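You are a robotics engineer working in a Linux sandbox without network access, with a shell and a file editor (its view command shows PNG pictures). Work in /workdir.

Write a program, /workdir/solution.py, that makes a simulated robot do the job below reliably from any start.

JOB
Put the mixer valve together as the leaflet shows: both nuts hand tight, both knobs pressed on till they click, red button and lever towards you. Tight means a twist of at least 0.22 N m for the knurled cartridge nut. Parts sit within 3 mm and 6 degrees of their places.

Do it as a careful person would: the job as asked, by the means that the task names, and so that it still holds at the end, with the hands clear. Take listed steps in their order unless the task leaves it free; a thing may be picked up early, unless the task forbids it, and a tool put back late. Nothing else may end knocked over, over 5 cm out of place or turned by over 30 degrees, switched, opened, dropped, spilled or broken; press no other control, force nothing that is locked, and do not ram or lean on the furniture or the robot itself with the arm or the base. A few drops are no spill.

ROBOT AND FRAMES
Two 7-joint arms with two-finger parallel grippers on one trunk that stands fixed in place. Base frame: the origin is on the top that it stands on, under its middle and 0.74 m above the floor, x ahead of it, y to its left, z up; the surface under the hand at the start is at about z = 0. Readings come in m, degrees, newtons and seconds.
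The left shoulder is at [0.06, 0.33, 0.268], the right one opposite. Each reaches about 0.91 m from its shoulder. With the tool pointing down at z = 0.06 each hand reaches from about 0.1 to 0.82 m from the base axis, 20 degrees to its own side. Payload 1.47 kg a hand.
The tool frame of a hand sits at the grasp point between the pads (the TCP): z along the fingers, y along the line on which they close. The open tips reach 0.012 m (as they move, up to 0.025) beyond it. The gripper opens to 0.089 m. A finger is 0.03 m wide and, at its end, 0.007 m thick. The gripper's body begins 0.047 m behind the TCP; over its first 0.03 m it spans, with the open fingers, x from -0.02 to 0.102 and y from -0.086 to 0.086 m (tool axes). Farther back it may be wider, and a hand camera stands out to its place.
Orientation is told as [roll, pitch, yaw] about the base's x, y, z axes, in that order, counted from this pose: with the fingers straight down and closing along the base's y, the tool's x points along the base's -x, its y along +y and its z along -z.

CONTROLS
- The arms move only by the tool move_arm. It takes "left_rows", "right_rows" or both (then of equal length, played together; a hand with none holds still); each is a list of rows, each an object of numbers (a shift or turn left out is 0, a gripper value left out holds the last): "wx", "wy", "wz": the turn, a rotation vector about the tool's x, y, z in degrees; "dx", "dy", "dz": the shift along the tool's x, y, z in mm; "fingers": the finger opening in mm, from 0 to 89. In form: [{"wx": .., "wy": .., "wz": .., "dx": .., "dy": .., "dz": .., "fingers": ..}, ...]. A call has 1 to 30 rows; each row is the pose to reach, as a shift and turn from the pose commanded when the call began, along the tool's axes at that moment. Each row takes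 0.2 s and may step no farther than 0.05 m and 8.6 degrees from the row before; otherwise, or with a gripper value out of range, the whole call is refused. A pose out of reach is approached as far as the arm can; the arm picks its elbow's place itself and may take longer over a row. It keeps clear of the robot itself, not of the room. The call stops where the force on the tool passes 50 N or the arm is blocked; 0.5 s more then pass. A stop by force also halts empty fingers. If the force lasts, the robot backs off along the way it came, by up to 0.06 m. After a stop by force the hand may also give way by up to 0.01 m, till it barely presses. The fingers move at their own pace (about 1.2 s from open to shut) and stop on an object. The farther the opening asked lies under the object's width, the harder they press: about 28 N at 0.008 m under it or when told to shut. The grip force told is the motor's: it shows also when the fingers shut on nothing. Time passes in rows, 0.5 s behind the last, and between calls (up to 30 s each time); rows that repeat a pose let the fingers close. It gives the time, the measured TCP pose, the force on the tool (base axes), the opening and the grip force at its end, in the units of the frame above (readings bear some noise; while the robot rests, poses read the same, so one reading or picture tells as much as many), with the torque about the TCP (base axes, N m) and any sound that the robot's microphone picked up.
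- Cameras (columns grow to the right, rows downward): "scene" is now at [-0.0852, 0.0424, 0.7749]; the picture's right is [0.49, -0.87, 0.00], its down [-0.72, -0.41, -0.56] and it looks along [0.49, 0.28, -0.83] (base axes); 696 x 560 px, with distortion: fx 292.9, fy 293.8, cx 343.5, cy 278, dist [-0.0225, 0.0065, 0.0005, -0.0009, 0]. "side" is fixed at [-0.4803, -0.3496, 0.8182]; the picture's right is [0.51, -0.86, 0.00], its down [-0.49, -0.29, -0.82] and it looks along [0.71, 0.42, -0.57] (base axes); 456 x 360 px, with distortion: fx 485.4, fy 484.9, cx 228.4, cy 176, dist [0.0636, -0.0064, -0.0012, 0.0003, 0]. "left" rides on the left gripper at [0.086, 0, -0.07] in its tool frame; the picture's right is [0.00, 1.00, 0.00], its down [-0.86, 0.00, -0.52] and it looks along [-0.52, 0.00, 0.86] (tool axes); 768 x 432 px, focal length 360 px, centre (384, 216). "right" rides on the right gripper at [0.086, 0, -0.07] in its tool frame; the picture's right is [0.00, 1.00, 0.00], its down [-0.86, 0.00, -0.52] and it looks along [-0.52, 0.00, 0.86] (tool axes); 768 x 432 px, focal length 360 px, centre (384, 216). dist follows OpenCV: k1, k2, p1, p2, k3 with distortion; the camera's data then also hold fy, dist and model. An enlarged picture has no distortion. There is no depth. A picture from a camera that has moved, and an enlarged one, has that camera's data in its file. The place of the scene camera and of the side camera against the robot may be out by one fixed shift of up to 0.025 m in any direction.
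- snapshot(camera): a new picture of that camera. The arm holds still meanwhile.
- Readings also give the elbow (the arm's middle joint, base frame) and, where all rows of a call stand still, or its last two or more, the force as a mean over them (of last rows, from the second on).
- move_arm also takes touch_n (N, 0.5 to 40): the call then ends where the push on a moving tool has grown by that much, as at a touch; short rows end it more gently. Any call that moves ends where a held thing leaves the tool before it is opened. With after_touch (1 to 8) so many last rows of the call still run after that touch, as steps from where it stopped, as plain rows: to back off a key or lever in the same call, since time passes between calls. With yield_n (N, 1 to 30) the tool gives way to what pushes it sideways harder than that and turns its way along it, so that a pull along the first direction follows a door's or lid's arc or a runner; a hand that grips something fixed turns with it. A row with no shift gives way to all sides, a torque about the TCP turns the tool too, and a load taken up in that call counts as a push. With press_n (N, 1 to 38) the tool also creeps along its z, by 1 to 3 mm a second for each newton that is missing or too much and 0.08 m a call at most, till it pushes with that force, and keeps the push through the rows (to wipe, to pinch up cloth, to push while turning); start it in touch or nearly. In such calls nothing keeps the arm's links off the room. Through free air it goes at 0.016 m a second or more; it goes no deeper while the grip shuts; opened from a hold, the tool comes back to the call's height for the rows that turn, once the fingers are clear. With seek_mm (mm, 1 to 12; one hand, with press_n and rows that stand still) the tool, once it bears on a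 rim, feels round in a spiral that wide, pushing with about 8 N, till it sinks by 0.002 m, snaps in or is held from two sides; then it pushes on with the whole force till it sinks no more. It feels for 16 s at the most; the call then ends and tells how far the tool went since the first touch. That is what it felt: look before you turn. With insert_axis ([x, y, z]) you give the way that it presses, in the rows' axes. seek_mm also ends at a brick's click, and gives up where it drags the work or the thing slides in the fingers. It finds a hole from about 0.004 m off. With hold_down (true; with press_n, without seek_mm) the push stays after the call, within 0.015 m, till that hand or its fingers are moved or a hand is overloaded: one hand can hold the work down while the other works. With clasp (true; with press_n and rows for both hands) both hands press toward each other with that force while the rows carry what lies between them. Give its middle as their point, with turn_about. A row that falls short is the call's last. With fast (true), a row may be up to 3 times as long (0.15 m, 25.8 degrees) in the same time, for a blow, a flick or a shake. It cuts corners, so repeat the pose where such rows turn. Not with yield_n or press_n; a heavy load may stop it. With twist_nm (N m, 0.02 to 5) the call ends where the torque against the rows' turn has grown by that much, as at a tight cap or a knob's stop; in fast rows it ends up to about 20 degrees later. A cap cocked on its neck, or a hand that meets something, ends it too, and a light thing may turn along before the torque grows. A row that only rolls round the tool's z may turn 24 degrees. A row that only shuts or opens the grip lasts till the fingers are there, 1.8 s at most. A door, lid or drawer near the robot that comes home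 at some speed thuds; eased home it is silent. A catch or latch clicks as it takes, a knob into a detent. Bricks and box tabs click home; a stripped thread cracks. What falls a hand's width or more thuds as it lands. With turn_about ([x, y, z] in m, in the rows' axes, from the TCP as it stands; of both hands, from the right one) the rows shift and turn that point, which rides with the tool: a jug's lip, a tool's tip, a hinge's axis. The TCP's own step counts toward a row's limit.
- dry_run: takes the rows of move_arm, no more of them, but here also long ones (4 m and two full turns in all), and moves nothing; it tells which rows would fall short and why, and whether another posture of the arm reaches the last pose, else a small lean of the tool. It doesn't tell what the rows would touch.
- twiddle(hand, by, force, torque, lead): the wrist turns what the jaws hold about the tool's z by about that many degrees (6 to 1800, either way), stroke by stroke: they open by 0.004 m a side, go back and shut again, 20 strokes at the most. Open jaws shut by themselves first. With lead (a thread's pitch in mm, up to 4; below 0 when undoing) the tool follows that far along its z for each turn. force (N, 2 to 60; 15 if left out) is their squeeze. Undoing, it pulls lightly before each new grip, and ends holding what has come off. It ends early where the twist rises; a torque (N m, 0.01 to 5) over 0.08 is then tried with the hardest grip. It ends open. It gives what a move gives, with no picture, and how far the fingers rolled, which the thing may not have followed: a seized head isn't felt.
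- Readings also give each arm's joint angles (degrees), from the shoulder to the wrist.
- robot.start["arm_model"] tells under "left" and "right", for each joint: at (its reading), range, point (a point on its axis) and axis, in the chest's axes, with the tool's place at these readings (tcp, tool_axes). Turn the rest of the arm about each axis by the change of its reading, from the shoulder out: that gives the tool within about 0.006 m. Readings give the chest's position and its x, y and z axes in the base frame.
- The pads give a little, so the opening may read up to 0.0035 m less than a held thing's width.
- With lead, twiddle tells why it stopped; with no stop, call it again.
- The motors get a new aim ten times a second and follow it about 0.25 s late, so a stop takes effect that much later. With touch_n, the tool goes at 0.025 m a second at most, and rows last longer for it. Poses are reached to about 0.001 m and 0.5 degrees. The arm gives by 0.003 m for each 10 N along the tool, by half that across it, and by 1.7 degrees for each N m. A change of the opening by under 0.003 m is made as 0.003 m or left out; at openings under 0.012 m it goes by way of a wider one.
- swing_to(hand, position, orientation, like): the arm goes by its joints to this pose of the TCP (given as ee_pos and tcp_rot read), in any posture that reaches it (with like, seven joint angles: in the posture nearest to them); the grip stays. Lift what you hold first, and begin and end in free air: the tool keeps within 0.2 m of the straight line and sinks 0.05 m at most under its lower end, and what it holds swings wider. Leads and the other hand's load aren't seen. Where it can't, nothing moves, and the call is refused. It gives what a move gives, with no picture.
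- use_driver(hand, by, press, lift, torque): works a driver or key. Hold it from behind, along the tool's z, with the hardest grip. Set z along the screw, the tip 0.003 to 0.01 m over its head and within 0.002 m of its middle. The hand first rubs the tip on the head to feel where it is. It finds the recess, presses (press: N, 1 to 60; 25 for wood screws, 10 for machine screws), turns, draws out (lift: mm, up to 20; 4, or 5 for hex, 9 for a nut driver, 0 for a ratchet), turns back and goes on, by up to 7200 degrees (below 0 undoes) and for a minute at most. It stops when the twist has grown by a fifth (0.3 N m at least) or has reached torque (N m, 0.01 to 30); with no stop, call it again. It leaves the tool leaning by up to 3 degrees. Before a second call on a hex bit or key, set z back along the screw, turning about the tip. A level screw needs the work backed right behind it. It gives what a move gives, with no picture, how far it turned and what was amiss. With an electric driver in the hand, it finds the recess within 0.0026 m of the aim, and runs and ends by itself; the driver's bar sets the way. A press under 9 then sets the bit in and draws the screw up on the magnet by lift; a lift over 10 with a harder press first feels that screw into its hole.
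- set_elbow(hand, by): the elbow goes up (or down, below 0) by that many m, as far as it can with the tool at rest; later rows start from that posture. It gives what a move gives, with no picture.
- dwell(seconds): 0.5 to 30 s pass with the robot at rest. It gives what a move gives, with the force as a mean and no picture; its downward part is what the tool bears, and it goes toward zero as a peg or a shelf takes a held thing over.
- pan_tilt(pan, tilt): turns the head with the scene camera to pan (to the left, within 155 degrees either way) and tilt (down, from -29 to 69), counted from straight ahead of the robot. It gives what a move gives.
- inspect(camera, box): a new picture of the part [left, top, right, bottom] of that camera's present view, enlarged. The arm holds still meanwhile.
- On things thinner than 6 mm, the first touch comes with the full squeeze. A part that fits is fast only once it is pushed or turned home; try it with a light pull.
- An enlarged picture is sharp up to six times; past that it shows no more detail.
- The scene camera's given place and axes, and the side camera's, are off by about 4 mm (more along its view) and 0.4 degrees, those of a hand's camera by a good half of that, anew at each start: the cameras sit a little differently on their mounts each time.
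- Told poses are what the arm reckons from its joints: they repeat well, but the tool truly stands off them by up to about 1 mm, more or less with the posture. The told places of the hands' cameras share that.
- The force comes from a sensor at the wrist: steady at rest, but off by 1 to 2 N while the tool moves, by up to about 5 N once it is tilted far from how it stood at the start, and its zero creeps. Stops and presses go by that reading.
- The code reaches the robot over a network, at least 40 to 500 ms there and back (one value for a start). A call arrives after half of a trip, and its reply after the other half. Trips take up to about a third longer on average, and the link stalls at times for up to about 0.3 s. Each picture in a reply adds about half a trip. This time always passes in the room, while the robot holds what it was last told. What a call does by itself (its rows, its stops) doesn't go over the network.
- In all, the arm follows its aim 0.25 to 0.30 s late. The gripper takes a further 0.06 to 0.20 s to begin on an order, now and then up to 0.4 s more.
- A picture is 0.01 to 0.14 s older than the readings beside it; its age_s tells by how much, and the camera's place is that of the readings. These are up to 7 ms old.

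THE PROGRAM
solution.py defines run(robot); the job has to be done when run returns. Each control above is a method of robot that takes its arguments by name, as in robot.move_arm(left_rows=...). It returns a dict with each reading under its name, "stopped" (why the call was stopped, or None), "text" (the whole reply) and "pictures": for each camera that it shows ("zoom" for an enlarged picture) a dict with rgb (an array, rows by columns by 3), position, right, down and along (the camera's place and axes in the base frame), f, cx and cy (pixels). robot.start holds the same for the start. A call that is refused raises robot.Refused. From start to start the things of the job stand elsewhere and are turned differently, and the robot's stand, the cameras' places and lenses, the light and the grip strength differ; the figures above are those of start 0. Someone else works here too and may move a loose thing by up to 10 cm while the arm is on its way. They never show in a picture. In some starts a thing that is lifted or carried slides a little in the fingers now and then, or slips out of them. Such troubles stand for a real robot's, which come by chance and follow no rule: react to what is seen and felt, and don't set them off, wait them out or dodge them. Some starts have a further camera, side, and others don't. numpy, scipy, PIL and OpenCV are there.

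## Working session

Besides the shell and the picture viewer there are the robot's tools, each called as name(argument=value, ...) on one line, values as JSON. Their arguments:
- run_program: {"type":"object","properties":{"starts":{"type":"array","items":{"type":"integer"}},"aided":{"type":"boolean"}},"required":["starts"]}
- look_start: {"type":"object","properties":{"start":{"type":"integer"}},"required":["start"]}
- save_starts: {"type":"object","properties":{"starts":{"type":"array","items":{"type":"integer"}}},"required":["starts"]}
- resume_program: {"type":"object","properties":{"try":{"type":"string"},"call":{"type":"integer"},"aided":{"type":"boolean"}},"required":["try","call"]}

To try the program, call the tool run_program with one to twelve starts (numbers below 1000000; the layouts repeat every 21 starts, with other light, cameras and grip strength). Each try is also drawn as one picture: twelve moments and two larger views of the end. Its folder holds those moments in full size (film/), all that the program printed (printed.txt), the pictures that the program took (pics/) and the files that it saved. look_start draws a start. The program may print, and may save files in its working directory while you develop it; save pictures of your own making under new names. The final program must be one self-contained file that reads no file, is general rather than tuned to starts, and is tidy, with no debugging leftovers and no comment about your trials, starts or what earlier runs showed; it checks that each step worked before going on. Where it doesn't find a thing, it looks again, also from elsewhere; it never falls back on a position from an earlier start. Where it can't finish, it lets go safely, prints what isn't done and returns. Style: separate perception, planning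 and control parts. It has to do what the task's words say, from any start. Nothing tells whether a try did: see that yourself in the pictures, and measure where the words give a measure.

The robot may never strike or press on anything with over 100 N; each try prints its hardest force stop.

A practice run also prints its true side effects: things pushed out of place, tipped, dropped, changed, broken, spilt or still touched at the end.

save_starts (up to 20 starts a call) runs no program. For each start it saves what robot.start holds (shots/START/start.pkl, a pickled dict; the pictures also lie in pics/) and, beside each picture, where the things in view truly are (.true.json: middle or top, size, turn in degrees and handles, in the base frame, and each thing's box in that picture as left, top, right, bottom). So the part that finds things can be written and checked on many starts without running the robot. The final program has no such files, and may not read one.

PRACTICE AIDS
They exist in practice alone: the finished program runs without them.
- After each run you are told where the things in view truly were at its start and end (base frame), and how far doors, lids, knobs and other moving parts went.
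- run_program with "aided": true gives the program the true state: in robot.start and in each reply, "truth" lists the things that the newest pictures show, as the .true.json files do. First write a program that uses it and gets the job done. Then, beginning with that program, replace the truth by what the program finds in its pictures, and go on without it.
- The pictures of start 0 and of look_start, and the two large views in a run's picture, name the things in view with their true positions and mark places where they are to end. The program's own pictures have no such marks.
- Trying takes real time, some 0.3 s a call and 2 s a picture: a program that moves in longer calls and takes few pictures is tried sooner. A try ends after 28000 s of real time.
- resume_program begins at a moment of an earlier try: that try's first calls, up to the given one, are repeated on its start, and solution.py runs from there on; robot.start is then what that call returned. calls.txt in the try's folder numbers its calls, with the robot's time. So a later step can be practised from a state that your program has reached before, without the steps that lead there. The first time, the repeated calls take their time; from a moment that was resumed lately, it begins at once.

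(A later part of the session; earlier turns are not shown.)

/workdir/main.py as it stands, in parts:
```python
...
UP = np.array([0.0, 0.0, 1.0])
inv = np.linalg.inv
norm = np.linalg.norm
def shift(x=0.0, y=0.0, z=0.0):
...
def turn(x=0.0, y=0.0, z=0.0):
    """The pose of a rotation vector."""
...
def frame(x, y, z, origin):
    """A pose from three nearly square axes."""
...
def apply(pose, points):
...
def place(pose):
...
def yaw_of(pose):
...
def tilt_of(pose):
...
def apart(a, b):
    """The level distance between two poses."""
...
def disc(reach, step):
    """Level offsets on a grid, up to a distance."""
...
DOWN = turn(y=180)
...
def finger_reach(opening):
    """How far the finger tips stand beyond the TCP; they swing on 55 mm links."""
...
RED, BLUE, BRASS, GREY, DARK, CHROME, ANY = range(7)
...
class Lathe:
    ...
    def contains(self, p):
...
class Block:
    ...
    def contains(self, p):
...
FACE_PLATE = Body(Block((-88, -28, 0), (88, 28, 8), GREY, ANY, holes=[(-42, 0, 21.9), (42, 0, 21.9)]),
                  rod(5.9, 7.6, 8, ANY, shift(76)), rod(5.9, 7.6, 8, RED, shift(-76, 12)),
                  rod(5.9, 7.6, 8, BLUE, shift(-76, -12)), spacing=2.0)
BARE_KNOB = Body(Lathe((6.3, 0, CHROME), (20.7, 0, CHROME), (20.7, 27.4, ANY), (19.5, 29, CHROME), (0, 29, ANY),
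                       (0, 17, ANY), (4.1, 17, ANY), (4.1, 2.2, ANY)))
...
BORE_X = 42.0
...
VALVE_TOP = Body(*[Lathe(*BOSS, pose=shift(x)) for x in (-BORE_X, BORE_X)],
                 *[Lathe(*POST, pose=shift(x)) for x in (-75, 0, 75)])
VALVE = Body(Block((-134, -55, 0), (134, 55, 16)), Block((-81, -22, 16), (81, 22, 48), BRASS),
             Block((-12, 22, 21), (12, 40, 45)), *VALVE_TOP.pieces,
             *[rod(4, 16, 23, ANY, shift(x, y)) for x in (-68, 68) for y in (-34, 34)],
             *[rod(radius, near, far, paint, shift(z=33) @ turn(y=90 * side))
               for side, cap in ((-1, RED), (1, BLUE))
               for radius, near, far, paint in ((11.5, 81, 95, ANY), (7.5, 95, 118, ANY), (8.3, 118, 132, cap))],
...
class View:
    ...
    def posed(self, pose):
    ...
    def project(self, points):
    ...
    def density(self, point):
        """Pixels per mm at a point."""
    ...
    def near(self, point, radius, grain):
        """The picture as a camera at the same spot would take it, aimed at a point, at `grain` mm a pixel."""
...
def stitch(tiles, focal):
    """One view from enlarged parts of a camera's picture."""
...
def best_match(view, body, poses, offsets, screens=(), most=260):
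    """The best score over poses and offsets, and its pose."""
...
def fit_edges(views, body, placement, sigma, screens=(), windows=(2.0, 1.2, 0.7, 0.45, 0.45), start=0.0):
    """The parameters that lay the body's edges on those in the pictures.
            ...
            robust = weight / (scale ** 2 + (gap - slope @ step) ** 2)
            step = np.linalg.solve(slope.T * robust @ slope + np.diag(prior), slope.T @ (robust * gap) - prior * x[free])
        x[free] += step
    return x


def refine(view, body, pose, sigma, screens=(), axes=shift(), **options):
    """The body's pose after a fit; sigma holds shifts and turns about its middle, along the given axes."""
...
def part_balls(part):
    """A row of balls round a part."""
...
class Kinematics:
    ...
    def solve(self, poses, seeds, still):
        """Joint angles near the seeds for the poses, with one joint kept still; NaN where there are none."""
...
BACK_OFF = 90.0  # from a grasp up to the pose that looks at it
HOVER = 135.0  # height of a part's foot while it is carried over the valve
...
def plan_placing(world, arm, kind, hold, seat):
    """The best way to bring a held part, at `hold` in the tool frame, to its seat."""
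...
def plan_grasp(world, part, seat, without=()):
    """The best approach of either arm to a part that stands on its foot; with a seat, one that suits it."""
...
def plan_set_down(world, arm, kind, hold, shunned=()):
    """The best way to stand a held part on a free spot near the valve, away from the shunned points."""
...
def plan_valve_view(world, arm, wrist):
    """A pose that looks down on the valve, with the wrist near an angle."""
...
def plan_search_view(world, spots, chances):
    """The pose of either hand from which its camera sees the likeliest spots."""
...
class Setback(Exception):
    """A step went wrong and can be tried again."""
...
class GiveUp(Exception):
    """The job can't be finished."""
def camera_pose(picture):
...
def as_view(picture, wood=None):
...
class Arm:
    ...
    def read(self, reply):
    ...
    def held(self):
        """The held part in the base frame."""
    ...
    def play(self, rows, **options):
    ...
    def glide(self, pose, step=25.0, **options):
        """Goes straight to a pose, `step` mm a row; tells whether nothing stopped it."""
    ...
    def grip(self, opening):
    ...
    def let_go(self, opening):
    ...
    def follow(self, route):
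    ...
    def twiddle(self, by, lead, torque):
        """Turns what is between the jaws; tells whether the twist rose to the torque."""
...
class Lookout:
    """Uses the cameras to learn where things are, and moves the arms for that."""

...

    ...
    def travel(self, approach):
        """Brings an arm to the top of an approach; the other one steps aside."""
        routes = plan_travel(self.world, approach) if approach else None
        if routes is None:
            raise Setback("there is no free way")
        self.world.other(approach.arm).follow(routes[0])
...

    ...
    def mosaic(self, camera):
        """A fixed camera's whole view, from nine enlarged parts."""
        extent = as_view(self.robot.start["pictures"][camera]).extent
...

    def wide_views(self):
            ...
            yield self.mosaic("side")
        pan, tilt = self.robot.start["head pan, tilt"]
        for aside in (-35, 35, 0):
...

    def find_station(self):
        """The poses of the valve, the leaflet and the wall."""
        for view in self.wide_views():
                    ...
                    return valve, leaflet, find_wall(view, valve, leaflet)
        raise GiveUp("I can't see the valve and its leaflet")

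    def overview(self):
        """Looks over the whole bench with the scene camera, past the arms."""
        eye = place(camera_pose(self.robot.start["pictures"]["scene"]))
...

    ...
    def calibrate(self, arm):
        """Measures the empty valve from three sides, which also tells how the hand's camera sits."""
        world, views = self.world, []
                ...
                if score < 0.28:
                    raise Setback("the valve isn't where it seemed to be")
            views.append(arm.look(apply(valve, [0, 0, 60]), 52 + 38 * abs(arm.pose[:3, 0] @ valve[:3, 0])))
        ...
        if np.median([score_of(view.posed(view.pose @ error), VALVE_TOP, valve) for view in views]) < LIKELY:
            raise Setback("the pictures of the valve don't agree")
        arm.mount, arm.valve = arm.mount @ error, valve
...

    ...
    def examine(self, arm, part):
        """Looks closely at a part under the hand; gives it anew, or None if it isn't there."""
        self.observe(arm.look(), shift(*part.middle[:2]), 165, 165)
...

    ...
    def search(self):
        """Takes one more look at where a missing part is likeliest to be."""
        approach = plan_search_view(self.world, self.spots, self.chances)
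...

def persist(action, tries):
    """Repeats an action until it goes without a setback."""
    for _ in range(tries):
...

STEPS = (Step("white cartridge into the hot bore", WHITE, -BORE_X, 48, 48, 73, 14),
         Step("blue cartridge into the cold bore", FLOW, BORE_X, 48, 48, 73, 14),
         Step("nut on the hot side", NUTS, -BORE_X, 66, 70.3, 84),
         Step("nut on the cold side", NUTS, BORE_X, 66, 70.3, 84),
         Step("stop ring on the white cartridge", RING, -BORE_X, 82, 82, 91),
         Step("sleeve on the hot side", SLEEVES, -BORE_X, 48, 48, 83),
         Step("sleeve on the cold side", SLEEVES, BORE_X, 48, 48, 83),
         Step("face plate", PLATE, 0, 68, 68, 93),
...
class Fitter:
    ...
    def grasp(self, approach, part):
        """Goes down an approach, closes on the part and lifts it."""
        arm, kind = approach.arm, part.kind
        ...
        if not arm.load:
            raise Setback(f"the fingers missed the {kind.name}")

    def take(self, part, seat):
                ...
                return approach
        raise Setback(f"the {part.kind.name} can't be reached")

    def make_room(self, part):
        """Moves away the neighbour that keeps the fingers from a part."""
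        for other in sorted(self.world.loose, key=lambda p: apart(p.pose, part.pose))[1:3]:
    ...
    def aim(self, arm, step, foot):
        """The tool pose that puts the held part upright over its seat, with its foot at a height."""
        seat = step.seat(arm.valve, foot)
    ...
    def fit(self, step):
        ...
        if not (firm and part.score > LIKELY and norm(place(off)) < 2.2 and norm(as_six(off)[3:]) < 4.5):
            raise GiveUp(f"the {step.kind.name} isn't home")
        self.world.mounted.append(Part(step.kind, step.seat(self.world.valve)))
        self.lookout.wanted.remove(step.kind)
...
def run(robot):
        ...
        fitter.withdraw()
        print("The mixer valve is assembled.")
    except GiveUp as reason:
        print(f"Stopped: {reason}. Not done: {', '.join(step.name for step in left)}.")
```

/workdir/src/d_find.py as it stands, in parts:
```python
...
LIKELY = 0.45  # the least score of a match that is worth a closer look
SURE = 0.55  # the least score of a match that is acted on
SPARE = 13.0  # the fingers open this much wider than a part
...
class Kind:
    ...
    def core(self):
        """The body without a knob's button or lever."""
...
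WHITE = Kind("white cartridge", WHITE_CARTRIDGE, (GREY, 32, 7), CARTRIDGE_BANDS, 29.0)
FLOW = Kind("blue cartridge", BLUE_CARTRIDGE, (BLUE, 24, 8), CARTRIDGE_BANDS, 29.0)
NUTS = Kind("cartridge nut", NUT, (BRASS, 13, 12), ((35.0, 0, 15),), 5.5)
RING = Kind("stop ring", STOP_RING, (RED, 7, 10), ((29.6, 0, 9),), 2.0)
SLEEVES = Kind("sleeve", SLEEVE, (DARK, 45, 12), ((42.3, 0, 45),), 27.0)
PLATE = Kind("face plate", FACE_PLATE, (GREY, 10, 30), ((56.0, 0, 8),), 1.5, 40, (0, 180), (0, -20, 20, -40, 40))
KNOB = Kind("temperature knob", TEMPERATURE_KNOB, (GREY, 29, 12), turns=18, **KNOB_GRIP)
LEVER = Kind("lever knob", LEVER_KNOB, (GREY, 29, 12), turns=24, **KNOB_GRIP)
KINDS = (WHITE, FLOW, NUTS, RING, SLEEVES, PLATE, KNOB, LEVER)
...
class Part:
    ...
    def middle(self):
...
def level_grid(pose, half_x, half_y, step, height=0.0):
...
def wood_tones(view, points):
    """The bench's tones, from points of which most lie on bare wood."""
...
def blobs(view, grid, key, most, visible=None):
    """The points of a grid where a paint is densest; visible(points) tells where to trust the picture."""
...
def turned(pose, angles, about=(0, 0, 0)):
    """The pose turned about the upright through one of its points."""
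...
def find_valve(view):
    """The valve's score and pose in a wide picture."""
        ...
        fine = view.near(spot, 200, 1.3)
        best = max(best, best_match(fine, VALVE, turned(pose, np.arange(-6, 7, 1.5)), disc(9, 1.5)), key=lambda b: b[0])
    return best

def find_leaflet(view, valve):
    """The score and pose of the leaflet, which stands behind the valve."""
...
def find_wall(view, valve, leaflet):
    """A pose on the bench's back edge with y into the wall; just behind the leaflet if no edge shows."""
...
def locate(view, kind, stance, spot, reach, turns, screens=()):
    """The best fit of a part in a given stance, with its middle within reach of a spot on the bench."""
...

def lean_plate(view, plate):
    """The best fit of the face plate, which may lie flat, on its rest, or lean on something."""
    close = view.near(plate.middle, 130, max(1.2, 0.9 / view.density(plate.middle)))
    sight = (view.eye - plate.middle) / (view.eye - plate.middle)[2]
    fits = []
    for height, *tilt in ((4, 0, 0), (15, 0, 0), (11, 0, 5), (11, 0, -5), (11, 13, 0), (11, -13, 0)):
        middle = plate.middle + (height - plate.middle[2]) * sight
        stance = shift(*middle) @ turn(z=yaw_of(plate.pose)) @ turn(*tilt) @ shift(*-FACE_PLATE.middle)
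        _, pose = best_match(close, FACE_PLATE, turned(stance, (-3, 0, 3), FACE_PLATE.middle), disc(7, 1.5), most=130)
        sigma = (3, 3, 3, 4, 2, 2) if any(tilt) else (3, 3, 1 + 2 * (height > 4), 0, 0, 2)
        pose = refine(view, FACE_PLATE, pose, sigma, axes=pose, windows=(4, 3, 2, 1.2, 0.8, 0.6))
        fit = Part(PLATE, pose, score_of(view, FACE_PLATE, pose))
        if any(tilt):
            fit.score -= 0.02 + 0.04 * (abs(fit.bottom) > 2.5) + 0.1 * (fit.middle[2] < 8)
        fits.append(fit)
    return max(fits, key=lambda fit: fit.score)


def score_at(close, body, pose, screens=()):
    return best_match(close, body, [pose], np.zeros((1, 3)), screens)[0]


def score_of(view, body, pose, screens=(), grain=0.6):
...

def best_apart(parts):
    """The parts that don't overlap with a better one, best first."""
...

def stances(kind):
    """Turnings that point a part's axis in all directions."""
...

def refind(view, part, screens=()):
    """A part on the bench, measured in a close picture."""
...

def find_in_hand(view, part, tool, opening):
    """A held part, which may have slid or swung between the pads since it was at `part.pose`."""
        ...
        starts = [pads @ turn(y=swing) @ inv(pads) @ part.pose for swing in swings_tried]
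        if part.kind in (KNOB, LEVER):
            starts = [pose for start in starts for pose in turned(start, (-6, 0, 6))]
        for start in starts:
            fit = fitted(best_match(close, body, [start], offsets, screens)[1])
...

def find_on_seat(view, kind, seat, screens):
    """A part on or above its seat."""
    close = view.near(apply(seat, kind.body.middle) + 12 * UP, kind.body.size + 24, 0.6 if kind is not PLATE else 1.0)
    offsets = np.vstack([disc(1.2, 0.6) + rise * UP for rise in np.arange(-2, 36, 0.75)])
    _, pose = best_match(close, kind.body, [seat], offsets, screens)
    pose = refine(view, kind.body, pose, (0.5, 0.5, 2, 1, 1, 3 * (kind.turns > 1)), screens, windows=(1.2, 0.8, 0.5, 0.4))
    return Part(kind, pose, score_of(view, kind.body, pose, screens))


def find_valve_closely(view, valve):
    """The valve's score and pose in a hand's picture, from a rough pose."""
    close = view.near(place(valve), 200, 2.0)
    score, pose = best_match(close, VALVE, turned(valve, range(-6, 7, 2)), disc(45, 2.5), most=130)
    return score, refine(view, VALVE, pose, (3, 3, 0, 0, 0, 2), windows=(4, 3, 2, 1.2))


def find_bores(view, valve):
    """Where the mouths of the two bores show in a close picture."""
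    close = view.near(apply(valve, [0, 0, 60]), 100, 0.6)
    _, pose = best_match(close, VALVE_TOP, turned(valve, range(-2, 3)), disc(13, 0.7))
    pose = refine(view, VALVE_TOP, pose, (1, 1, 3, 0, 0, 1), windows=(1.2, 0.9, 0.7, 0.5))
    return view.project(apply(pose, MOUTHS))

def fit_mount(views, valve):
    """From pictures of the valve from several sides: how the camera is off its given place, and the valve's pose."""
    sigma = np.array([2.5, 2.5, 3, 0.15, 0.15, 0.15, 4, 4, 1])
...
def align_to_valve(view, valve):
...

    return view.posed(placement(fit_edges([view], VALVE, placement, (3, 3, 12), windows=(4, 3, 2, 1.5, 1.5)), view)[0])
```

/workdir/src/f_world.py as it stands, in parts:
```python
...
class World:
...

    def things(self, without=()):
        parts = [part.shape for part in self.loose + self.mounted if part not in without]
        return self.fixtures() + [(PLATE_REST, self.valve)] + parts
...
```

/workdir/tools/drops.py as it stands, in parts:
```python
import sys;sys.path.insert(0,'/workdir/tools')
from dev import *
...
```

```bash
cd /workdir; python3 - <<'E'
def sub(f,a,b,n=1):
    s=open(f).read();assert s.count(a)>=1,(f,a);open(f,'w').write(s.replace(a,b) if n==0 else s.replace(a,b,n))
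def between(f,a,b,new):
    s=open(f).read();i=s.index(a);j=s.index(b,i);open(f,'w').write(s[:i]+new+s[j:])
f='src/d_find.py'
between(f,'def lean_plate','def score_at','''def lean_plate(view, plate):
    """The best fit of the face plate, which may lie flat, on its rest, or lean on something."""
    close = view.near(plate.middle, 130, max(1.2, 0.9 / view.density(plate.middle)))
    sight = (view.eye - plate.middle) / (view.eye - plate.middle)[2]
    starts = [shift(*plate.middle + (height - plate.middle[2]) * sight) @ turn(z=yaw_of(plate.pose)) @ turn(*tilt)
              @ shift(*-FACE_PLATE.middle)
              for height, *tilt in ((4, 0, 0), (15, 0, 0), (11, 0, 5), (11, 0, -5), (11, 13, 0), (11, -13, 0))]
    fits = []
    for start in starts + [plate.pose] * (plate.middle[2] > 16 or tilt_of(plate.pose) > 6):
        leans = tilt_of(start) > 1 or start is plate.pose
        _, pose = best_match(close, FACE_PLATE, turned(start, (-3, 0, 3), FACE_PLATE.middle), disc(7, 1.5), most=130)
        sigma = (3, 3, 3, 4, 2, 2) if leans else (3, 3, 1 + 2 * (start[2, 3] > 1), 0, 0, 2)
        pose = refine(view, FACE_PLATE, pose, sigma, axes=pose, windows=(4, 3, 2, 1.2, 0.8, 0.6))
        fit = Part(PLATE, pose, score_of(view, FACE_PLATE, pose))
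        if leans:
            fit.score -= 0.02 + 0.04 * (abs(fit.bottom) > 2.5) + 0.1 * (fit.middle[2] < 8)
        fits.append(fit)
    return max(fits, key=lambda fit: fit.score)


''')
between(f,'def best_apart','def stances','''def best_apart(parts, wanted):
    """The best parts that don't overlap, no more of a kind than are wanted."""
    kept, left = [], list(wanted)
    for part in sorted(parts, key=lambda p: -p.score):
        if part.kind in left and not any(overlap(part, other) for other in kept):
            kept.append(part)
            left.remove(part.kind)
    return kept


def find_standing(view, kind, grid, visible):
    """Where a picture may show a part on its foot, on a grid."""
    for spot in blobs(view, grid, kind.key, 6 if kind.key[0] == GREY else 4, visible):
        part = locate(view, kind, shift(), spot, 30 if kind is PLATE else 20, kind.turns)
        if kind is PLATE and part.score > 0.35:
            part = lean_plate(view, part)
        if visible(part.middle[None])[0]:
            yield part


''')
between(f,'def refind','def find_in_hand','''def find_fallen_plate(view, spot, reach):
    """The best fit of the face plate at any slant, near a spot on what it lies on."""
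    tilts = ((0, 0), (0, 10), (0, -10), (0, 22), (0, -22), (20, 0), (-20, 0), (40, 0), (-40, 0))
    stances_tried = [shift(z=spot[2] - Part(PLATE, turn(*tilt)).bottom) @ turn(*tilt) for tilt in tilts]
    fits = sorted((locate(view, PLATE, stance, spot, reach, PLATE.turns) for stance in stances_tried),
                  key=lambda fit: -fit.score)
    return max((lean_plate(view, lean_plate(view, fit)) for fit in fits[:3]), key=lambda fit: fit.score)


def find_strays(view, kind, grid, visible, screens, others, hints=()):
    """Where a picture may show a part in any stance: near the hints, or on a grid apart from the other parts."""
    paint, height, radius = kind.key
    spots = list(hints)
    for spot in blobs(view, grid, (GREY if paint == DARK else paint, min(height, 33), radius), 24, visible):
        point = np.array([spot + height * UP])
        behind = point + np.linspace(-0.2, 0.2, 21)[:, None] * (point - view.eye)
        if all(norm((spot - other)[:2]) > 16 for other in spots) and not any(
                other.kind.body.distance(apply(inv(other.pose), behind)).min() < 1 for other in others):
            spots.append(spot)
    for spot in spots[:3 if kind is PLATE else 6]:
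        part = find_fallen_plate(view, spot, 36) if kind is PLATE else find_fallen(view, kind, spot, 22, screens)
        points = apply(part.pose, kind.body.corners)
        if np.mean(np.any([body.contains(apply(inv(pose), points)) for body, pose in screens], axis=0)) < 0.2:
            yield part


def refind(view, part, screens=()):
    """A part at rest, measured in a close picture."""
    kind, body = part.kind, part.kind.body
    if kind is PLATE:
        return lean_plate(view, part)
    close = view.near(part.middle, body.size + 12, 0.6)
    turns = kind.turns > 1 or 5 < tilt_of(part.pose) < 175
    starts = turned(part.pose, np.arange(-9, 10, 3) if turns else [0], kind.core.middle)
    _, pose = best_match(close, body, starts, disc(6, 0.6), screens)
    pose = refine(view, body, pose, (2, 2, 0.7, 0, 0, 3 * turns), screens, windows=(1.2, 0.7, 0.45))
    return Part(kind, pose, score_of(view, body, pose, screens))


''')
sub(f,'''        if part.kind in (KNOB, LEVER):
            starts = [pose for start in starts for pose in turned(start, (-6, 0, 6))]
''','''        if part.kind in (KNOB, LEVER):
            starts = [start @ turn(z=roll) for start in starts for roll in (-6, 0, 6)]
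''')
between(f,'def find_on_seat','def find_valve_closely','''def find_on_seat(view, kind, seat, screens):
    """A part on or above its seat, where it may also have stuck askew."""
    body = kind.body
    close = view.near(apply(seat, body.middle) + 12 * UP, body.size + 30, 0.6 if kind is not PLATE else 1.0)

    def fitted(starts, reach, tilt):
        offsets = np.vstack([disc(reach, reach / (2 + (reach > 2))) + rise * UP for rise in np.arange(-2, 44, 0.75)])
        _, pose = best_match(close, body, starts, offsets, screens)
        sigma = (reach / 2, reach / 2, 2, tilt, tilt, 3 * (kind.turns > 1))
        pose = refine(view, body, pose, sigma, screens, windows=(1.2, 0.8, 0.5, 0.4))
        return Part(kind, pose, score_of(view, body, pose, screens))

    straight = fitted([seat], 1.2, 1)
    if straight.score > 0.7:
        return straight
    yaws = range(-24, 25, 12) if kind in (KNOB, LEVER) else range(-4, 5, 4) if kind is PLATE else [0]
    starts = [pose for yaw in yaws for pose in swivelled(seat @ turn(z=yaw), kind.core.middle, disc(16, 8))]
    askew = fitted(starts, 4.5, 4)
    return askew if askew.score > straight.score + 0.08 else straight


''')
sub(f,'''    return view.posed(placement(fit_edges([view], VALVE, placement, (3, 3, 12), windows=(4, 3, 2, 1.5, 1.5)), view)[0])''',
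'''    fit = fit_edges([view], VALVE, placement, (3, 3, 12), windows=(4, 3, 2, 1.5, 1.5))
    return view.posed(placement(fit, view)[0])''')
sub(f,'''        best = max(best, best_match(fine, VALVE, turned(pose, np.arange(-6, 7, 1.5)), disc(9, 1.5)), key=lambda b: b[0])
''','''        fit = best_match(fine, VALVE, turned(pose, np.arange(-6, 7, 1.5)), disc(9, 1.5))
        best = fit if fit[0] > best[0] else best
''')
sub('src/c_vision.py','''            step = np.linalg.solve(slope.T * robust @ slope + np.diag(prior), slope.T @ (robust * gap) - prior * x[free])
''','''            pull = slope.T @ (robust * gap) - prior * x[free]
            step = np.linalg.solve(slope.T * robust @ slope + np.diag(prior), pull)
''')
E
cat > src/i_job.py <<'E'
# =============================================================================
# The job: keeping track of the bench
# =============================================================================


def persist(action, tries):
    """Repeats an action until it goes without a setback."""
    for _ in range(tries):
        try:
            return action()
        except Setback as setback:
            reason = setback
    raise GiveUp(reason)


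class Lookout:
    """Uses the cameras to learn where things are, and moves the arms for that."""

    def __init__(self, robot):
        self.robot = robot
        self.arms = [Arm(robot, "left"), Arm(robot, "right")]
        self.world = World(self.arms, *self.find_station())
        self.wanted = [step.kind for step in STEPS]
        self.astray = set()  # kinds of which a part may lie in any stance
        self.phantoms = []  # parts that turned out not to be there
        self.spots = self.chances = None  # places on the bench, and how likely a missing part is at each

    # -- moving about ---------------------------------------------------------

    def travel(self, approach):
        """Brings an arm to the top of an approach; the other one steps aside."""
        if approach is None:
            raise Setback("no arm can get there")
        routes = plan_travel(self.world, approach)
        if routes is None:
            approach.arm.shunned.append(approach.angles)
            raise Setback("there is no free way")
        self.world.other(approach.arm).follow(routes[0])
        approach.arm.follow(routes[1])
        return approach.arm

    def park(self, arm, merit):
        for rest in rests(self.world, arm, merit)[:4]:
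            route = plan_route(self.world, arm, rest, 25)
            if route is not None:
                return arm.follow(route)

    # -- the fixed cameras ----------------------------------------------------

    def mosaic(self, camera):
        """A fixed camera's whole view, from nine enlarged parts."""
        extent = as_view(self.robot.start["pictures"][camera]).extent
        corners = [np.array([column, row]) * extent * 0.325 for row in range(3) for column in range(3)]
        boxes = [np.r_[corner, corner + 0.35 * extent].astype(int).tolist() for corner in corners]
        tiles = [as_view(self.robot.inspect(camera=camera, box=box)["pictures"]["zoom"]) for box in boxes]
        view = stitch(tiles, tiles[4].focal)
        view.wood = wood_tones(view, level_grid(shift(230), 150, 250, 5))
        return view

    def wide_views(self):
        yield self.mosaic("scene")
        if "side" in self.robot.start["pictures"]:
            yield self.mosaic("side")
        pan, tilt = self.robot.start["head pan, tilt"]
        for aside in (-35, 35, 0):
            self.robot.pan_tilt(pan=pan + aside, tilt=tilt)
            for arm in self.arms:
                arm.glide(turn(z=-4 * arm.kin.side) @ shift(z=30) @ arm.pose, touch_n=8)
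            yield self.mosaic("scene")

    def find_station(self):
        """The poses of the valve, the leaflet and the wall."""
        for view in self.wide_views():
            score, valve = find_valve(view)
            if score > SURE:
                score, leaflet = find_leaflet(view, valve)
                if score > LIKELY:
                    return valve, leaflet, find_wall(view, valve, leaflet)
        raise GiveUp("I can't see the valve and its leaflet")

    def overview(self):
        """Looks over the whole bench with the scene camera, past the arms."""
        eye = place(camera_pose(self.robot.start["pictures"]["scene"]))
        shares = self.chances / self.chances.sum()
        for arm in self.arms:
            self.park(arm, lambda stack: np.array([-900 * shares @ behind_balls(eye, self.spots, b) for b in stack]))
        view = align_to_valve(self.mosaic("scene"), self.world.valve)
        score, leaflet = find_leaflet(view, self.world.valve)
        if score > SURE:
            self.world.leaflet = leaflet
        self.observe(view, self.bench())

    # -- the hands' cameras ---------------------------------------------------

    def calibrate(self, arm):
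        """Measures the empty valve from three sides, which also tells how the hand's camera sits."""
        world, views = self.world, []
        for wrist in sorted([-110, 0, 110], reverse=arm.angles[6] > 0):
            self.travel(plan_valve_view(world, arm, wrist))
            if not views:
                view = arm.look()
                arm.lens.wood = view.wood = wood_tones(view, level_grid(world.valve, 300, 200, 5))
                score, valve = find_valve_closely(view, world.valve)
                if score < 0.28:
                    raise Setback("the valve isn't where it seemed to be")
            views.append(arm.look(apply(valve, [0, 0, 60]), 52 + 38 * abs(arm.pose[:3, 0] @ valve[:3, 0])))
        error, valve = fit_mount(views, valve)
        if np.median([score_of(view.posed(view.pose @ error), VALVE_TOP, valve) for view in views]) < LIKELY:
            raise Setback("the pictures of the valve don't agree")
        arm.mount, arm.valve = arm.mount @ error, valve
        correction = valve @ inv(world.valve)
        world.valve, world.leaflet, world.wall = valve, correction @ world.leaflet, correction @ world.wall

    def prepare(self):
        for arm in self.arms:
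            persist(lambda: self.calibrate(arm), 4)
        spots = level_grid(self.world.valve @ shift(y=-40), 625, 400, 25, 10).reshape(-1, 3)
        self.spots = spots[room_round(np.c_[spots, np.zeros(len(spots))], self.world.fixtures()) > 5]
        self.chances = np.exp(-(norm(self.spots - place(self.world.valve), axis=1) / 450) ** 4)
        persist(self.overview, 3)

    def bench(self):
        """The window in which parts are looked for: its middle and its half sides."""
        return (self.world.valve @ shift(y=-50), *((640, 410) if self.astray else (510, 345)))

    def observe(self, view, window, hint=None):
        """Brings the list of loose parts up to date within a window; `hint` is a part that should be there."""
        def visible(points):
            near_enough = norm(points - view.eye, axis=-1) < view.focal / 0.5
            return view.covers(view.project(points)) & near_enough & world.visible(view.eye, points)

        def covered(points):
            inside = abs(apply(inv(window[0]), points)[:, :2]) < np.array(window[1:]) - 15
            return inside.all(1) & visible(points)

        def sorted_out(found):
            for part, phantom in itertools.product(found, self.phantoms):
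                if part.kind is phantom.kind and norm(part.middle - phantom.middle) < 25:
                    part.score *= 0.87
            return [part for part in found if part.score > LIKELY]

        world, grid = self.world, level_grid(*window, 3)
        kinds = [kind for kind in KINDS if kind in self.wanted]
        parts = [part for part in world.loose if not covered(part_balls(part)[:, :3]).all()]
        parts += sorted_out([part for kind in kinds for part in find_standing(view, kind, grid, visible)])
        for kind in [kind for kind in kinds if kind in self.astray]:
            others = [part for part in best_apart(parts, self.wanted) if part.kind is not kind and part.score > 0.68]
            hints = [hint.middle * [1, 1, 0] + UP * hint.bottom * (hint.bottom > 30)] if hint else []
            strays = find_strays(view, kind, grid, visible, world.screens(), others, hints * (hint and hint.kind is kind))
            parts += sorted_out(list(strays))
        world.loose = best_apart(parts, self.wanted)
        self.chances[covered(self.spots)] *= 0.15

    def examine(self, arm, part):
        """Looks closely at a part under the hand; gives it anew, or None if it isn't there."""
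        world, kind = self.world, part.kind
        world.loose = [other for other in world.loose if other is not part]
        self.observe(arm.look(), (shift(*part.middle[:2]), 165, 165), part)
        guesses = [other for other in world.loose if other.kind is kind and norm(other.middle - part.middle) < 30]
        world.loose = [other for other in world.loose if other not in guesses]
        guesses += [part] * (kind in self.astray or not guesses)
        screens = world.screens() + [other.shape for other in world.loose if apart(other.pose, part.pose) < 120]
        view = arm.look(guesses[0].middle, kind.body.size + (22 if kind in self.astray else 8))
        fit = max((refind(view, guess, screens) for guess in guesses),
                  key=lambda fit: evidence(view, *fit.shape, fit.score, screens))
        if fit.score > SURE:
            world.loose = [other for other in world.loose if not overlap(other, fit)] + [fit]
            return fit
        self.refute(part)
        return None

    def inspect_seat(self, arm, step):
        """The step's part on or over its seat, or None; where it doesn't look right, it looks from other sides."""
        world, kind = self.world, step.kind
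        home, eyes, fits = Part(kind, step.seat(world.valve)), [], []
        for _ in range(3):
            arm = arm or self.travel(plan_part_view(world, home, eyes))
            seat = step.seat(arm.valve)
            view = arm.look(apply(seat, kind.body.middle) + 8 * UP, kind.body.size + 18)
            fits.append(find_on_seat(view, kind, seat, world.screens(arm.valve)))
            fits[-1].pose = world.valve @ inv(arm.valve) @ fits[-1].pose
            if fits[-1].score > 0.65 and step.holds(world.valve, fits[-1]):
                break
            arm, eyes = None, eyes + [view.eye]
        world.loose = [part for part in world.loose if part.kind is not kind or apart(part.pose, home.pose) > 20]
        fit = max(fits, key=lambda fit: fit.score + 0.1 * step.holds(world.valve, fit))
        if fit.score < 0.6:
            return None
        world.loose.append(fit)
        return fit

    def refute(self, part):
        """Notes that a part isn't where it seemed to be."""
        self.world.loose = [other for other in self.world.loose if other is not part]
        self.phantoms.append(part)
        self.suspect(part.middle, 110)

    def suspect(self, point, spread):
        """Notes that a part has gone missing near a point."""
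        distance = norm((self.spots - point)[:, :2], axis=1) / spread
        self.chances = np.maximum(self.chances, 0.01) + np.exp(-distance ** 2) + 0.15 * np.exp(-distance / 1.5)

    def search(self):
        """Takes one more look at where a missing part is likeliest to be."""
        arm = self.travel(plan_search_view(self.world, self.spots, self.chances))
        self.observe(arm.look(), self.bench())

    def known(self, kind):
        return [part for part in self.world.loose if part.kind is kind]


# =============================================================================
# The job: handling the parts
# =============================================================================

TOUCH = 4.0  # N


class Handler:
    """Finds parts, takes them, and sets them down to turn them over or to make room."""

    def __init__(self, lookout):
        self.lookout, self.world = lookout, lookout.world

    def grasp(self, approach, part):
        """Goes down an approach, closes on the part and lifts it."""
        arm, kind = approach.arm, part.kind
        arm.grip(approach.width + SPARE)
        if arm.glide(approach.low @ shift(z=-45), touch_n=TOUCH) and arm.glide(approach.low, 4, touch_n=TOUCH):
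            arm.grip(0)
            if abs(arm.opening - approach.width) < 2.5:
                hold = inv(arm.pose) @ part.pose
                arm.load, arm.span = Part(kind, shift(y=-apply(hold, kind.core.middle)[1]) @ hold), arm.opening
                self.world.loose.remove(part)
            else:
                arm.grip(approach.width + SPARE)
        if arm.load and (tilt_of(arm.pose) < 170 or part.bottom > 30):
            arm.glide(shift(z=20 if part.bottom < 30 else max(20, HOVER - part.bottom)) @ arm.pose, 8)
        if not arm.load or part.bottom < 30:
            arm.glide(approach.low @ shift(z=-BACK_OFF), 15)
        if not arm.load:
            self.lookout.phantoms.append(part)
            raise Setback(f"the fingers missed the {kind.name}")

    def take(self, part, seat):
        """Looks at a part closely and takes it; gives the approach, or None if that didn't come about."""
        world, kind = self.world, part.kind
        approach = None if kind in self.lookout.astray else plan_grasp(world, part, seat)
        for _ in range(5):
            if approach:
                approach.arm.grip(approach.width + SPARE)
            arm = self.lookout.travel(approach or plan_part_view(world, part))
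            part = self.lookout.examine(arm, part)
            if part is None:
                return None
            approach = plan_grasp(world, part, seat)
            if approach is None:
                return self.make_room(part)
            if approach.arm is arm and approach.at_hand:
                self.grasp(approach, part)
                return approach
        raise Setback(f"the {kind.name} can't be reached")

    def make_room(self, part):
        """Moves away the neighbour that keeps the fingers from a part."""
        for other in sorted(self.world.loose, key=lambda p: norm(p.middle - part.middle))[1:4]:
            if plan_grasp(self.world, part, None, [other]) and plan_grasp(self.world, other, None):
                return self.move_aside(other, [part.middle])
        self.lookout.refute(part)
        raise Setback(f"the {part.kind.name} can't be reached")

    def move_aside(self, part, shunned):
        approach = self.take(part, None)
        if approach:
            self.set_down(approach.arm, shunned)

    def set_down(self, arm, shunned=()):
        """Sets the held part on a free spot, as near upright as the grip allows."""
        shunned = list(shunned)
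        for _ in range(3):
            self.measure_load(arm)
            approach = plan_set_down(self.world, arm, shunned)
            self.lookout.travel(approach)
            planned = arm.load.pose
            self.measure_load(arm)
            low = approach.low @ planned @ inv(arm.load.pose)
            if arm.glide(shift(z=15) @ low, touch_n=TOUCH):
                arm.glide(shift(z=-10) @ low, 1.5, touch_n=TOUCH)
            part = arm.held()
            if part.bottom < 7:
                arm.let_go(arm.span + SPARE)
                self.world.loose.append(Part(part.kind, shift(z=-part.bottom) @ part.pose, 1.0))
                if tilt_of(part.pose) > 10 or tilt_of(arm.pose) < 170:
                    self.lookout.astray.add(part.kind)
                arm.glide(arm.pose @ shift(z=-BACK_OFF), 10)
                return
            arm.glide(approach.high)
            shunned.append(part.middle)
        raise Setback(f"there is no free spot for the {arm.load.kind.name}")

    def measure_load(self, arm):
        part = arm.held()
        view = arm.look(part.middle, part.kind.body.size + 10)
        fit = find_in_hand(view, part, arm.pose, arm.opening)
        if fit.score > 0.35:
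            arm.load = Part(part.kind, inv(arm.pose) @ fit.pose)

    def find(self, kind):
        """A loose part of a kind; it looks for one if none is known."""
        lookout = self.lookout
        for look in range(16):
            if lookout.known(kind):
                return max(lookout.known(kind), key=lambda part: part.score + (part.bottom > 30))
            covers = lookout.known(PLATE)
            if look == 3:
                lookout.astray.add(kind)
            if look == 6 and covers and kind.body.high[2] < 20:
                self.move_aside(covers[0], [covers[0].middle])
                lookout.suspect(covers[0].middle, 80)
            if look in (4, 11):
                lookout.overview()
            else:
                lookout.search()
        raise GiveUp(f"I can't find the {kind.name}")

    def fetch(self, kind, seat):
        """Gives an arm that holds a part in a grip that suits its seat."""
        for _ in range(10):
            for arm in self.world.arms:
                if arm.load:
                    self.set_down(arm)
            approach = self.take(self.find(kind), seat)
            if approach and approach.direct:
                return approach.arm
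        raise Setback(f"I can't get hold of the {kind.name}")


# =============================================================================
# The job: the leaflet's steps
# =============================================================================


@dataclass
class Step:
    name: str
    kind: Kind
    along: float  # where on the valve
    foot: float  # height of the part's foot when it is home
    rest: float  # ... when it is merely put on
    entry: float  # ... when it may first touch
    push: float = 5.0  # the force that puts it on, in N

    def seat(self, valve, foot=None):
        return valve @ shift(self.along, 0, self.foot if foot is None else foot)

    def holds(self, valve, part, foot=None):
        """Whether a part sits straight on the seat, no higher than it rests there or than a given height."""
        off = inv(self.seat(valve, self.rest if foot is None else foot)) @ squared(part)
        straight = tilt_of(off) < 4.5 and (part.kind.turns == 1 or abs(yaw_of(off)) < 4)
        return part.kind is self.kind and straight and norm(off[:2, 3]) < 3.2 and off[2, 3] < 3


STEPS = (Step("white cartridge into the hot bore", WHITE, -BORE_X, 48, 48, 73, 14),
         Step("blue cartridge into the cold bore", FLOW, BORE_X, 48, 48, 73, 14),
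         Step("nut on the hot side", NUTS, -BORE_X, 66, 70.3, 84),
         Step("nut on the cold side", NUTS, BORE_X, 66, 70.3, 84),
         Step("stop ring on the white cartridge", RING, -BORE_X, 82, 82, 91),
         Step("sleeve on the hot side", SLEEVES, -BORE_X, 48, 48, 83),
         Step("sleeve on the cold side", SLEEVES, BORE_X, 48, 48, 83),
         Step("face plate", PLATE, 0, 68, 68, 93),
         Step("temperature knob", KNOB, -BORE_X, 94, 95, 111, 10),
         Step("lever knob", LEVER, BORE_X, 94, 95, 111, 10))
NUT_PITCH = 1.5
NUT_TORQUE = 0.35  # N m; well above the 0.22 that counts as tight
GIVE = 0.7  # how far the arm yields, in mm for each N


class Fitter:
    """Fits the parts to the valve."""

    def __init__(self, lookout):
        self.lookout, self.world, self.handler = lookout, lookout.world, Handler(lookout)
        self.dropped = None  # a part that fell and hasn't been looked for yet

    def aim(self, arm, step, foot):
        """The tool pose that puts the held part upright over its seat, with its foot at a height."""
        seat = step.seat(arm.valve, foot)
        if step.kind.turns == 1:
            seat = seat @ turn(z=yaw_of(inv(seat) @ arm.held().pose))
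        return seat @ inv(arm.load.pose)

    def push(self, arm, step, pose):
        return arm.glide(shift(z=-4 - GIVE * step.push) @ pose, 2, touch_n=step.push)

    def insert(self, arm, step):
        """Lowers the held part until it rests where it belongs, and lets go of it."""
        arm.load.pose = inv(arm.pose) @ squared(arm.held())
        self.lookout.travel(plan_placing(self.world, arm, step.kind, arm.load.pose, step.seat(arm.valve)))
        for attempt in range(4):
            self.handler.measure_load(arm)
            arm.glide(self.aim(arm, step, HOVER - 12), 8)
            if arm.glide(self.aim(arm, step, step.entry + 3), 5, touch_n=TOUCH):
                self.push(arm, step, self.aim(arm, step, step.rest))
            if attempt and arm.held().bottom > step.rest + 2:
                arm.play([{"dz": 0.0}] * 3, press_n=8, seek_mm=2 + attempt)
                self.push(arm, step, shift(z=step.rest - arm.held().bottom) @ arm.pose)
            foot = arm.held().bottom
            if foot < step.rest + 2:
                arm.let_go(step.kind.width + 9)
            arm.glide(shift(z=HOVER - foot) @ arm.pose, 12)
            if not arm.load:
                return
        raise Setback(f"the {step.kind.name} doesn't go on")

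    def reach(self, part, tool, opening):
        """Brings a hand over a part on the valve; gives its approach to a tool pose in the valve's frame."""
        approach = plan_fastening(self.world, part, tool, opening)
        if approach:
            approach.arm.grip(opening)
        self.lookout.travel(approach)
        return approach

    def screw(self, step, nut):
        """Turns the nut down until it is tight; gives the arm. A nut that binds early is taken off again."""
        approach = self.reach(nut, step.seat(shift(), nut.bottom) @ top_grip(NUTS, 0), NUTS.width + SPARE)
        arm, turned_by, tight = approach.arm, 0.0, False
        if arm.glide(approach.low, 5, touch_n=TOUCH):
            while not tight and turned_by < 2000:
                angle, tight = arm.twiddle(720, NUT_PITCH, NUT_TORQUE)
                turned_by += max(angle, 90)
        early = tight and turned_by < 0.4 * 360 * (nut.bottom - step.foot - 1) / NUT_PITCH
        if early:
            arm.twiddle(-turned_by - 360, -NUT_PITCH, 2 * NUT_TORQUE)
        arm.grip(NUTS.width + SPARE)
        arm.glide(shift(z=HOVER - step.foot) @ arm.pose, 12)
        if early or not tight:
            raise Setback("the nut doesn't run down")
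        return arm

    def press(self, step, knob):
        """Presses on the knob's top with shut fingers, clear of its button, until it clicks; gives the arm."""
        top = step.seat(shift()) @ shift(0, 6, BARE_KNOB.high[2] + finger_reach(0)) @ DOWN
        approach = self.reach(knob, top, 0)
        arm = approach.arm
        arm.glide(shift(z=6) @ approach.low, 8, touch_n=TOUCH)
        for force in (24, 30, 36):
            if not any(a.clicked for a in self.world.arms):
                arm.glide(shift(z=-10 - GIVE * force) @ approach.low, 3, touch_n=force)
        home = any(a.clicked for a in self.world.arms) or arm.pose[2, 3] < approach.low[2, 3] + 1
        arm.glide(approach.high, 12)
        arm.grip(step.kind.width + SPARE)
        if not home:
            raise Setback(f"the {step.kind.name} doesn't click")
        return arm

    def track_down(self, step):
        """Looks for a part that fell: on the seats under it, then round about."""
        lookout, part = self.lookout, self.dropped
        lookout.astray.add(part.kind)
        for arm in self.world.arms:
            arm.grip(70)
        for other in STEPS:
            if part.kind is step.kind is other.kind and other not in STEPS[:STEPS.index(step)] \
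                    and apart(part.pose, other.seat(self.world.valve)) < 40:
                lookout.inspect_seat(None, other)
        self.dropped = None
        lookout.suspect(part.middle, 110)
        for _ in range(3):
            if len(lookout.known(part.kind)) < lookout.wanted.count(part.kind):
                lookout.search()

    def fit(self, step):
        """One attempt at a step, from whatever state the last one left."""
        lookout, valve = self.lookout, self.world.valve
        if self.dropped:
            self.track_down(step)
        part = next((part for part in lookout.known(step.kind) if step.holds(valve, part)), None)
        if part is None:
            arm = self.handler.fetch(step.kind, step.seat(valve))
            for each in self.world.arms:
                each.clicked = False
            self.insert(arm, step)
            part = self.confirm(arm, step, step.rest)
        if step.kind is NUTS:
            part = self.confirm(self.screw(step, part), step, step.foot)
        elif step.kind in (KNOB, LEVER):
            part = self.confirm(self.press(step, part), step, step.foot)
        self.world.loose.remove(part)
        self.world.mounted.append(Part(step.kind, step.seat(valve)))
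        lookout.wanted.remove(step.kind)

    def confirm(self, arm, step, foot):
        """The step's part, seen to sit on its seat with its foot at a height."""
        part = self.lookout.inspect_seat(arm, step)
        if part is None:
            self.dropped = Part(step.kind, shift(y=45) @ step.seat(self.world.valve))
        if part is None or not step.holds(self.world.valve, part, foot):
            self.lookout.astray.add(step.kind)
            raise Setback(f"the {step.kind.name} isn't home")
        return part

    def carry_out(self, step):
        def attempt():
            try:
                self.fit(step)
            except Slipped as slip:
                self.dropped = slip.part
                raise

        persist(attempt, 12)

    def withdraw(self):
        """Puts down what the hands still hold, and takes them clear of the valve."""
        valve = np.array([[*apply(self.world.valve, [0, 0, 60]), 140]])

        def attempt():
            for arm in self.world.arms:
                if arm.load:
                    self.handler.set_down(arm)
                self.lookout.park(arm, lambda balls: np.minimum(ball_gaps(balls, valve), 120))

        persist(attempt, 4)


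def run(robot):
    left, fitter = list(STEPS), None
    try:
        lookout = Lookout(robot)
        lookout.prepare()
        fitter = Fitter(lookout)
        while left:
            fitter.carry_out(left[0])
            left.pop(0)
    except (GiveUp, Setback) as reason:
        print(f"Stopped: {reason}. Not done: {', '.join(step.name for step in left)}.")
    try:
        if fitter:
            fitter.withdraw()
    except GiveUp as reason:
        print(f"The hands may not be clear: {reason}.")
    if not left:
        print("The mixer valve is assembled.")
E
python3 - <<'E'
def sub(f,a,b,n=1):
    s=open(f).read();assert s.count(a)>=1,(f,a);open(f,'w').write(s.replace(a,b) if n==0 else s.replace(a,b,n))
import os;os.chdir('/workdir')
sub('src/f_world.py','''    def things(self, without=()):
''','''    def screens(self, valve=None):
        """The valve and what is mounted on it, perhaps at another reckoning of its pose."""
        valve = self.valve if valve is None else valve
        return [(VALVE, valve)] + [(part.kind.body, valve @ inv(self.valve) @ part.pose) for part in self.mounted]

    def things(self, without=()):
''')
sub('src/i_job.py','''            hints = [hint.middle * [1, 1, 0] + UP * hint.bottom * (hint.bottom > 30)] if hint else []
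            strays = find_strays(view, kind, grid, visible, world.screens(), others, hints * (hint and hint.kind is kind))
            parts += sorted_out(list(strays))
''','''            hints = [np.r_[p.middle[:2], p.bottom * (p.bottom > 30)] for p in expected if p.kind is kind]
            parts += sorted_out(list(find_strays(view, kind, grid, visible, world.screens(), others, hints)))
''')
sub('src/i_job.py','''    def observe(self, view, window, hint=None):
        """Brings the list of loose parts up to date within a window; `hint` is a part that should be there."""
''','''    def observe(self, view, window, expected=()):
        """Brings the list of loose parts up to date within a window, where some may be expected."""
''')
sub('src/i_job.py',"165, 165), part)","165, 165), [part])")
E
python3 -c "import sys;sys.path.insert(0,'tools');import dev"; wc -l main.py; awk 'length>120' main.py; python3 -m pyflakes main.py
```

```text
2338 main.py
python3.13: No module named pyflakes
```

```bash
cd /workdir; python3 - <<'E'
def sub(f,a,b,n=1):
    s=open(f).read();assert s.count(a)>=1,(f,a);open(f,'w').write(s.replace(a,b) if n==0 else s.replace(a,b,n))
f='src/i_job.py'
sub(f,"                hold = inv(arm.pose) @ part.pose\n","                hold = inv(arm.pose) @ squared(part)\n")
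sub(f,"        arm.load.pose = inv(arm.pose) @ squared(arm.held())\n","")
sub(f,"Part(step.kind, shift(y=45) @ step.seat(self.world.valve))","Part(step.kind, step.seat(self.world.valve))")
sub(f,'''            self.lookout.phantoms.append(part)
            raise''','''            self.lookout.refute(part)
            self.lookout.observe(arm.look(), window_round(part))
            raise''')
sub(f,"(shift(*part.middle[:2]), 165, 165), [part])","window_round(part), [part])")
sub(f,'''class Lookout:
''','''def window_round(part):
    return shift(*part.middle[:2]), 165, 165


class Lookout:
''')
E
cat > tools/sim.py <<'E'
"""offline planning chain"""
import sys;sys.path.insert(0,'/workdir/tools')
from dev import *
VS=pickle.load(open('/workdir/valves.pkl','rb'))
NAMES={'white':WHITE,'blue':FLOW,'nut':NUTS,'ring':RING,'sleeve':SLEEVES,'plate':PLATE,'temperature':KNOB,'lever':LEVER}
def mkworld(n):
    rb=Fake(n);V={0:shift(395.3,140.9)@turn(z=-135),2:shift(395.3,140.9)@turn(z=-135)}.get(n,VS[n][0])
    V=shift(*place(V))@turn(z=45*round(yaw_of(V)/45))
    T=truth(n);L=[t for t in T if t['name']=='leaflet'][0]
    W=World([Arm(rb,'left'),Arm(rb,'right')],V,shift(L['centre'][0]*1000,L['centre'][1]*1000)@turn(z=L['yaw']),V@shift(y=400))
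    for a in W.arms: a.valve=V
    for t in T:
        for k,kind in NAMES.items():
            if k in t['name']:
                R=turn(z=t['yaw']);c=np.array(t['centre'])*1000-apply(R,kind.body.middle)
                W.loose.append(Part(kind,shift(c[0],c[1],t['foot_top_z'][0]*1000 if t['tilt']==0 else 12)@R))
    return W
def go(W,g):
    t=time.time();r=plan_travel(W,g);dt=time.time()-t
    if r: o=W.other(g.arm);o.angles=r[0][-1];o.pose=o.kin.poses(o.angles)[0]
    g.arm.angles=g.angles;g.arm.pose=g.high
    return ('NOROUTE' if r is None else '')+('(route %.0fs)'%dt if dt>3 else '')
def chain(W,p,seat,trace=None):
    s='';kind=p.kind
    for n in range(5):
        t=time.time();g=plan_grasp(W,p,seat);dt=time.time()-t
        if not g: return s+' NO GRASP',99
        a=g.arm;a.opening=g.width+SPARE
        s+=' [t%.0f %s r%.0f c%.0f w%.0f lean%.0f q3 %.0f q5 %.0f q6 %.0f %.1fs]'%(tilt_of(p.pose),a.hand[0],norm(place(g.low)[:2]-a.kin.base[:2]),g.cost,g.width,180-tilt_of(g.low),*g.low_angles[[2,4,5]],dt)+go(W,g)
        if trace is not None: trace.append((p,g))
        W.loose=[x for x in W.loose if x is not p];a.load=Part(kind,inv(g.low)@squared(p));a.span=a.opening=g.width
        pl=plan_placing(W,a,kind,a.load.pose,seat) if g.direct else plan_set_down(W,a,[])
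        if not pl: a.load=None;return s+' NOPLACE',99
        s+=go(W,pl);hold=a.load.pose;a.load=None
        if g.direct: return s,n
        p=Part(kind,pl.low@hold);W.loose.append(p);s+=' ->lean%.0f'%(180-tilt_of(pl.low))
        if trace is not None: trace.append((p,pl))
    return s+' LOOP',99
if __name__=='__main__':
  for n in map(int,sys.argv[1:]):
    W=mkworld(n)
    for st in STEPS:
        c=[p for p in W.loose if p.kind is st.kind]
        if not c: continue
        s,k=chain(W,c[0],st.seat(W.valve));W.loose=[x for x in W.loose if x is not c[0]];W.mounted.append(Part(st.kind,st.seat(W.valve)))
        if k or 'NO' in s or '(' in s or float(s.split(' c')[1].split()[0])>85: print(n,st.kind.name,s,flush=True)
E
(python3 tools/sim.py 0 1 2 3 4 5 6 7 8 9 > /tmp/o1 2>&1 &  python3 tools/sim.py 10 11 12 13 14 15 16 17 18 19 > /tmp/o2 2>&1; wait); cat /tmp/o1 /tmp/o2 | cut -c1-230
```

```text
1 cartridge nut  [t0 l r747 c120 w35 lean15 q3 0 q5 -8 q6 45 1.1s] ->lean15 [t0 l r345 c23 w35 lean0 q3 0 q5 -0 q6 24 0.2s]
1 stop ring  [t0 r r590 c58 w30 lean0 q3 0 q5 0 q6 44 0.4s]NOROUTE(route 30s)
3 lever knob  [t0 r r408 c103 w41 lean30 q3 0 q5 12 q6 66 1.5s] ->lean30 [t0 l r370 c41 w41 lean0 q3 0 q5 -0 q6 26 0.1s]
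5 cartridge nut  [t0 r r409 c142 w35 lean15 q3 0 q5 -21 q6 40 1.2s] ->lean15 [t0 l r407 c44 w35 lean0 q3 0 q5 0 q6 27 0.2s]
5 sleeve  [t0 l r551 c104 w42 lean30 q3 0 q5 51 q6 37 2.8s] ->lean30 [t0 l r399 c37 w42 lean0 q3 0 q5 0 q6 30 0.2s]
6 sleeve  [t0 l r353 c100 w42 lean15 q3 0 q5 21 q6 40 3.4s] ->lean15 [t0 l r463 c17 w42 lean0 q3 0 q5 0 q6 34 0.1s]
8 cartridge nut  [t0 l r395 c117 w35 lean30 q3 0 q5 41 q6 46 0.8s] ->lean30 [t0 l r408 c38 w35 lean0 q3 0 q5 0 q6 27 0.2s]
11 sleeve  [t0 r r766 c80 w42 lean15 q3 0 q5 -5 q6 49 2.5s] ->lean15 [t0 r r370 c19 w42 lean0 q3 0 q5 0 q6 29 0.2s]
17 cartridge nut  [t0 l r370 c121 w35 lean30 q3 0 q5 3 q6 65 1.2s](route 30s) ->lean30 [t0 l r363 c54 w35 lean0 q3 0 q5 0 q6 25 0.2s]
17 face plate  [t0 r r539 c55 w56 lean0 q3 0 q5 -0 q6 39 0.2s](route 13s)
17 lever knob  [t0 r r442 c106 w41 lean15 q3 0 q5 19 q6 43 1.5s] ->lean15 [t0 r r704 c32 w41 lean0 q3 0 q5 -0 q6 65 0.1s]
18 stop ring  [t0 r r651 c45 w30 lean0 q3 0 q5 0 q6 53 0.2s](route 13s)
18 temperature knob  [t0 l r438 c99 w41 lean0 q3 0 q5 -0 q6 30 1.5s] ->lean0 [t0 l r486 c28 w41 lean0 q3 0 q5 -0 q6 34 0.1s]
18 lever knob  [t0 l r356 c102 w41 lean30 q3 0 q5 20 q6 59 1.0s] ->lean30 [t0 l r456 c37 w41 lean0 q3 0 q5 -0 q6 31 0.1s]
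```

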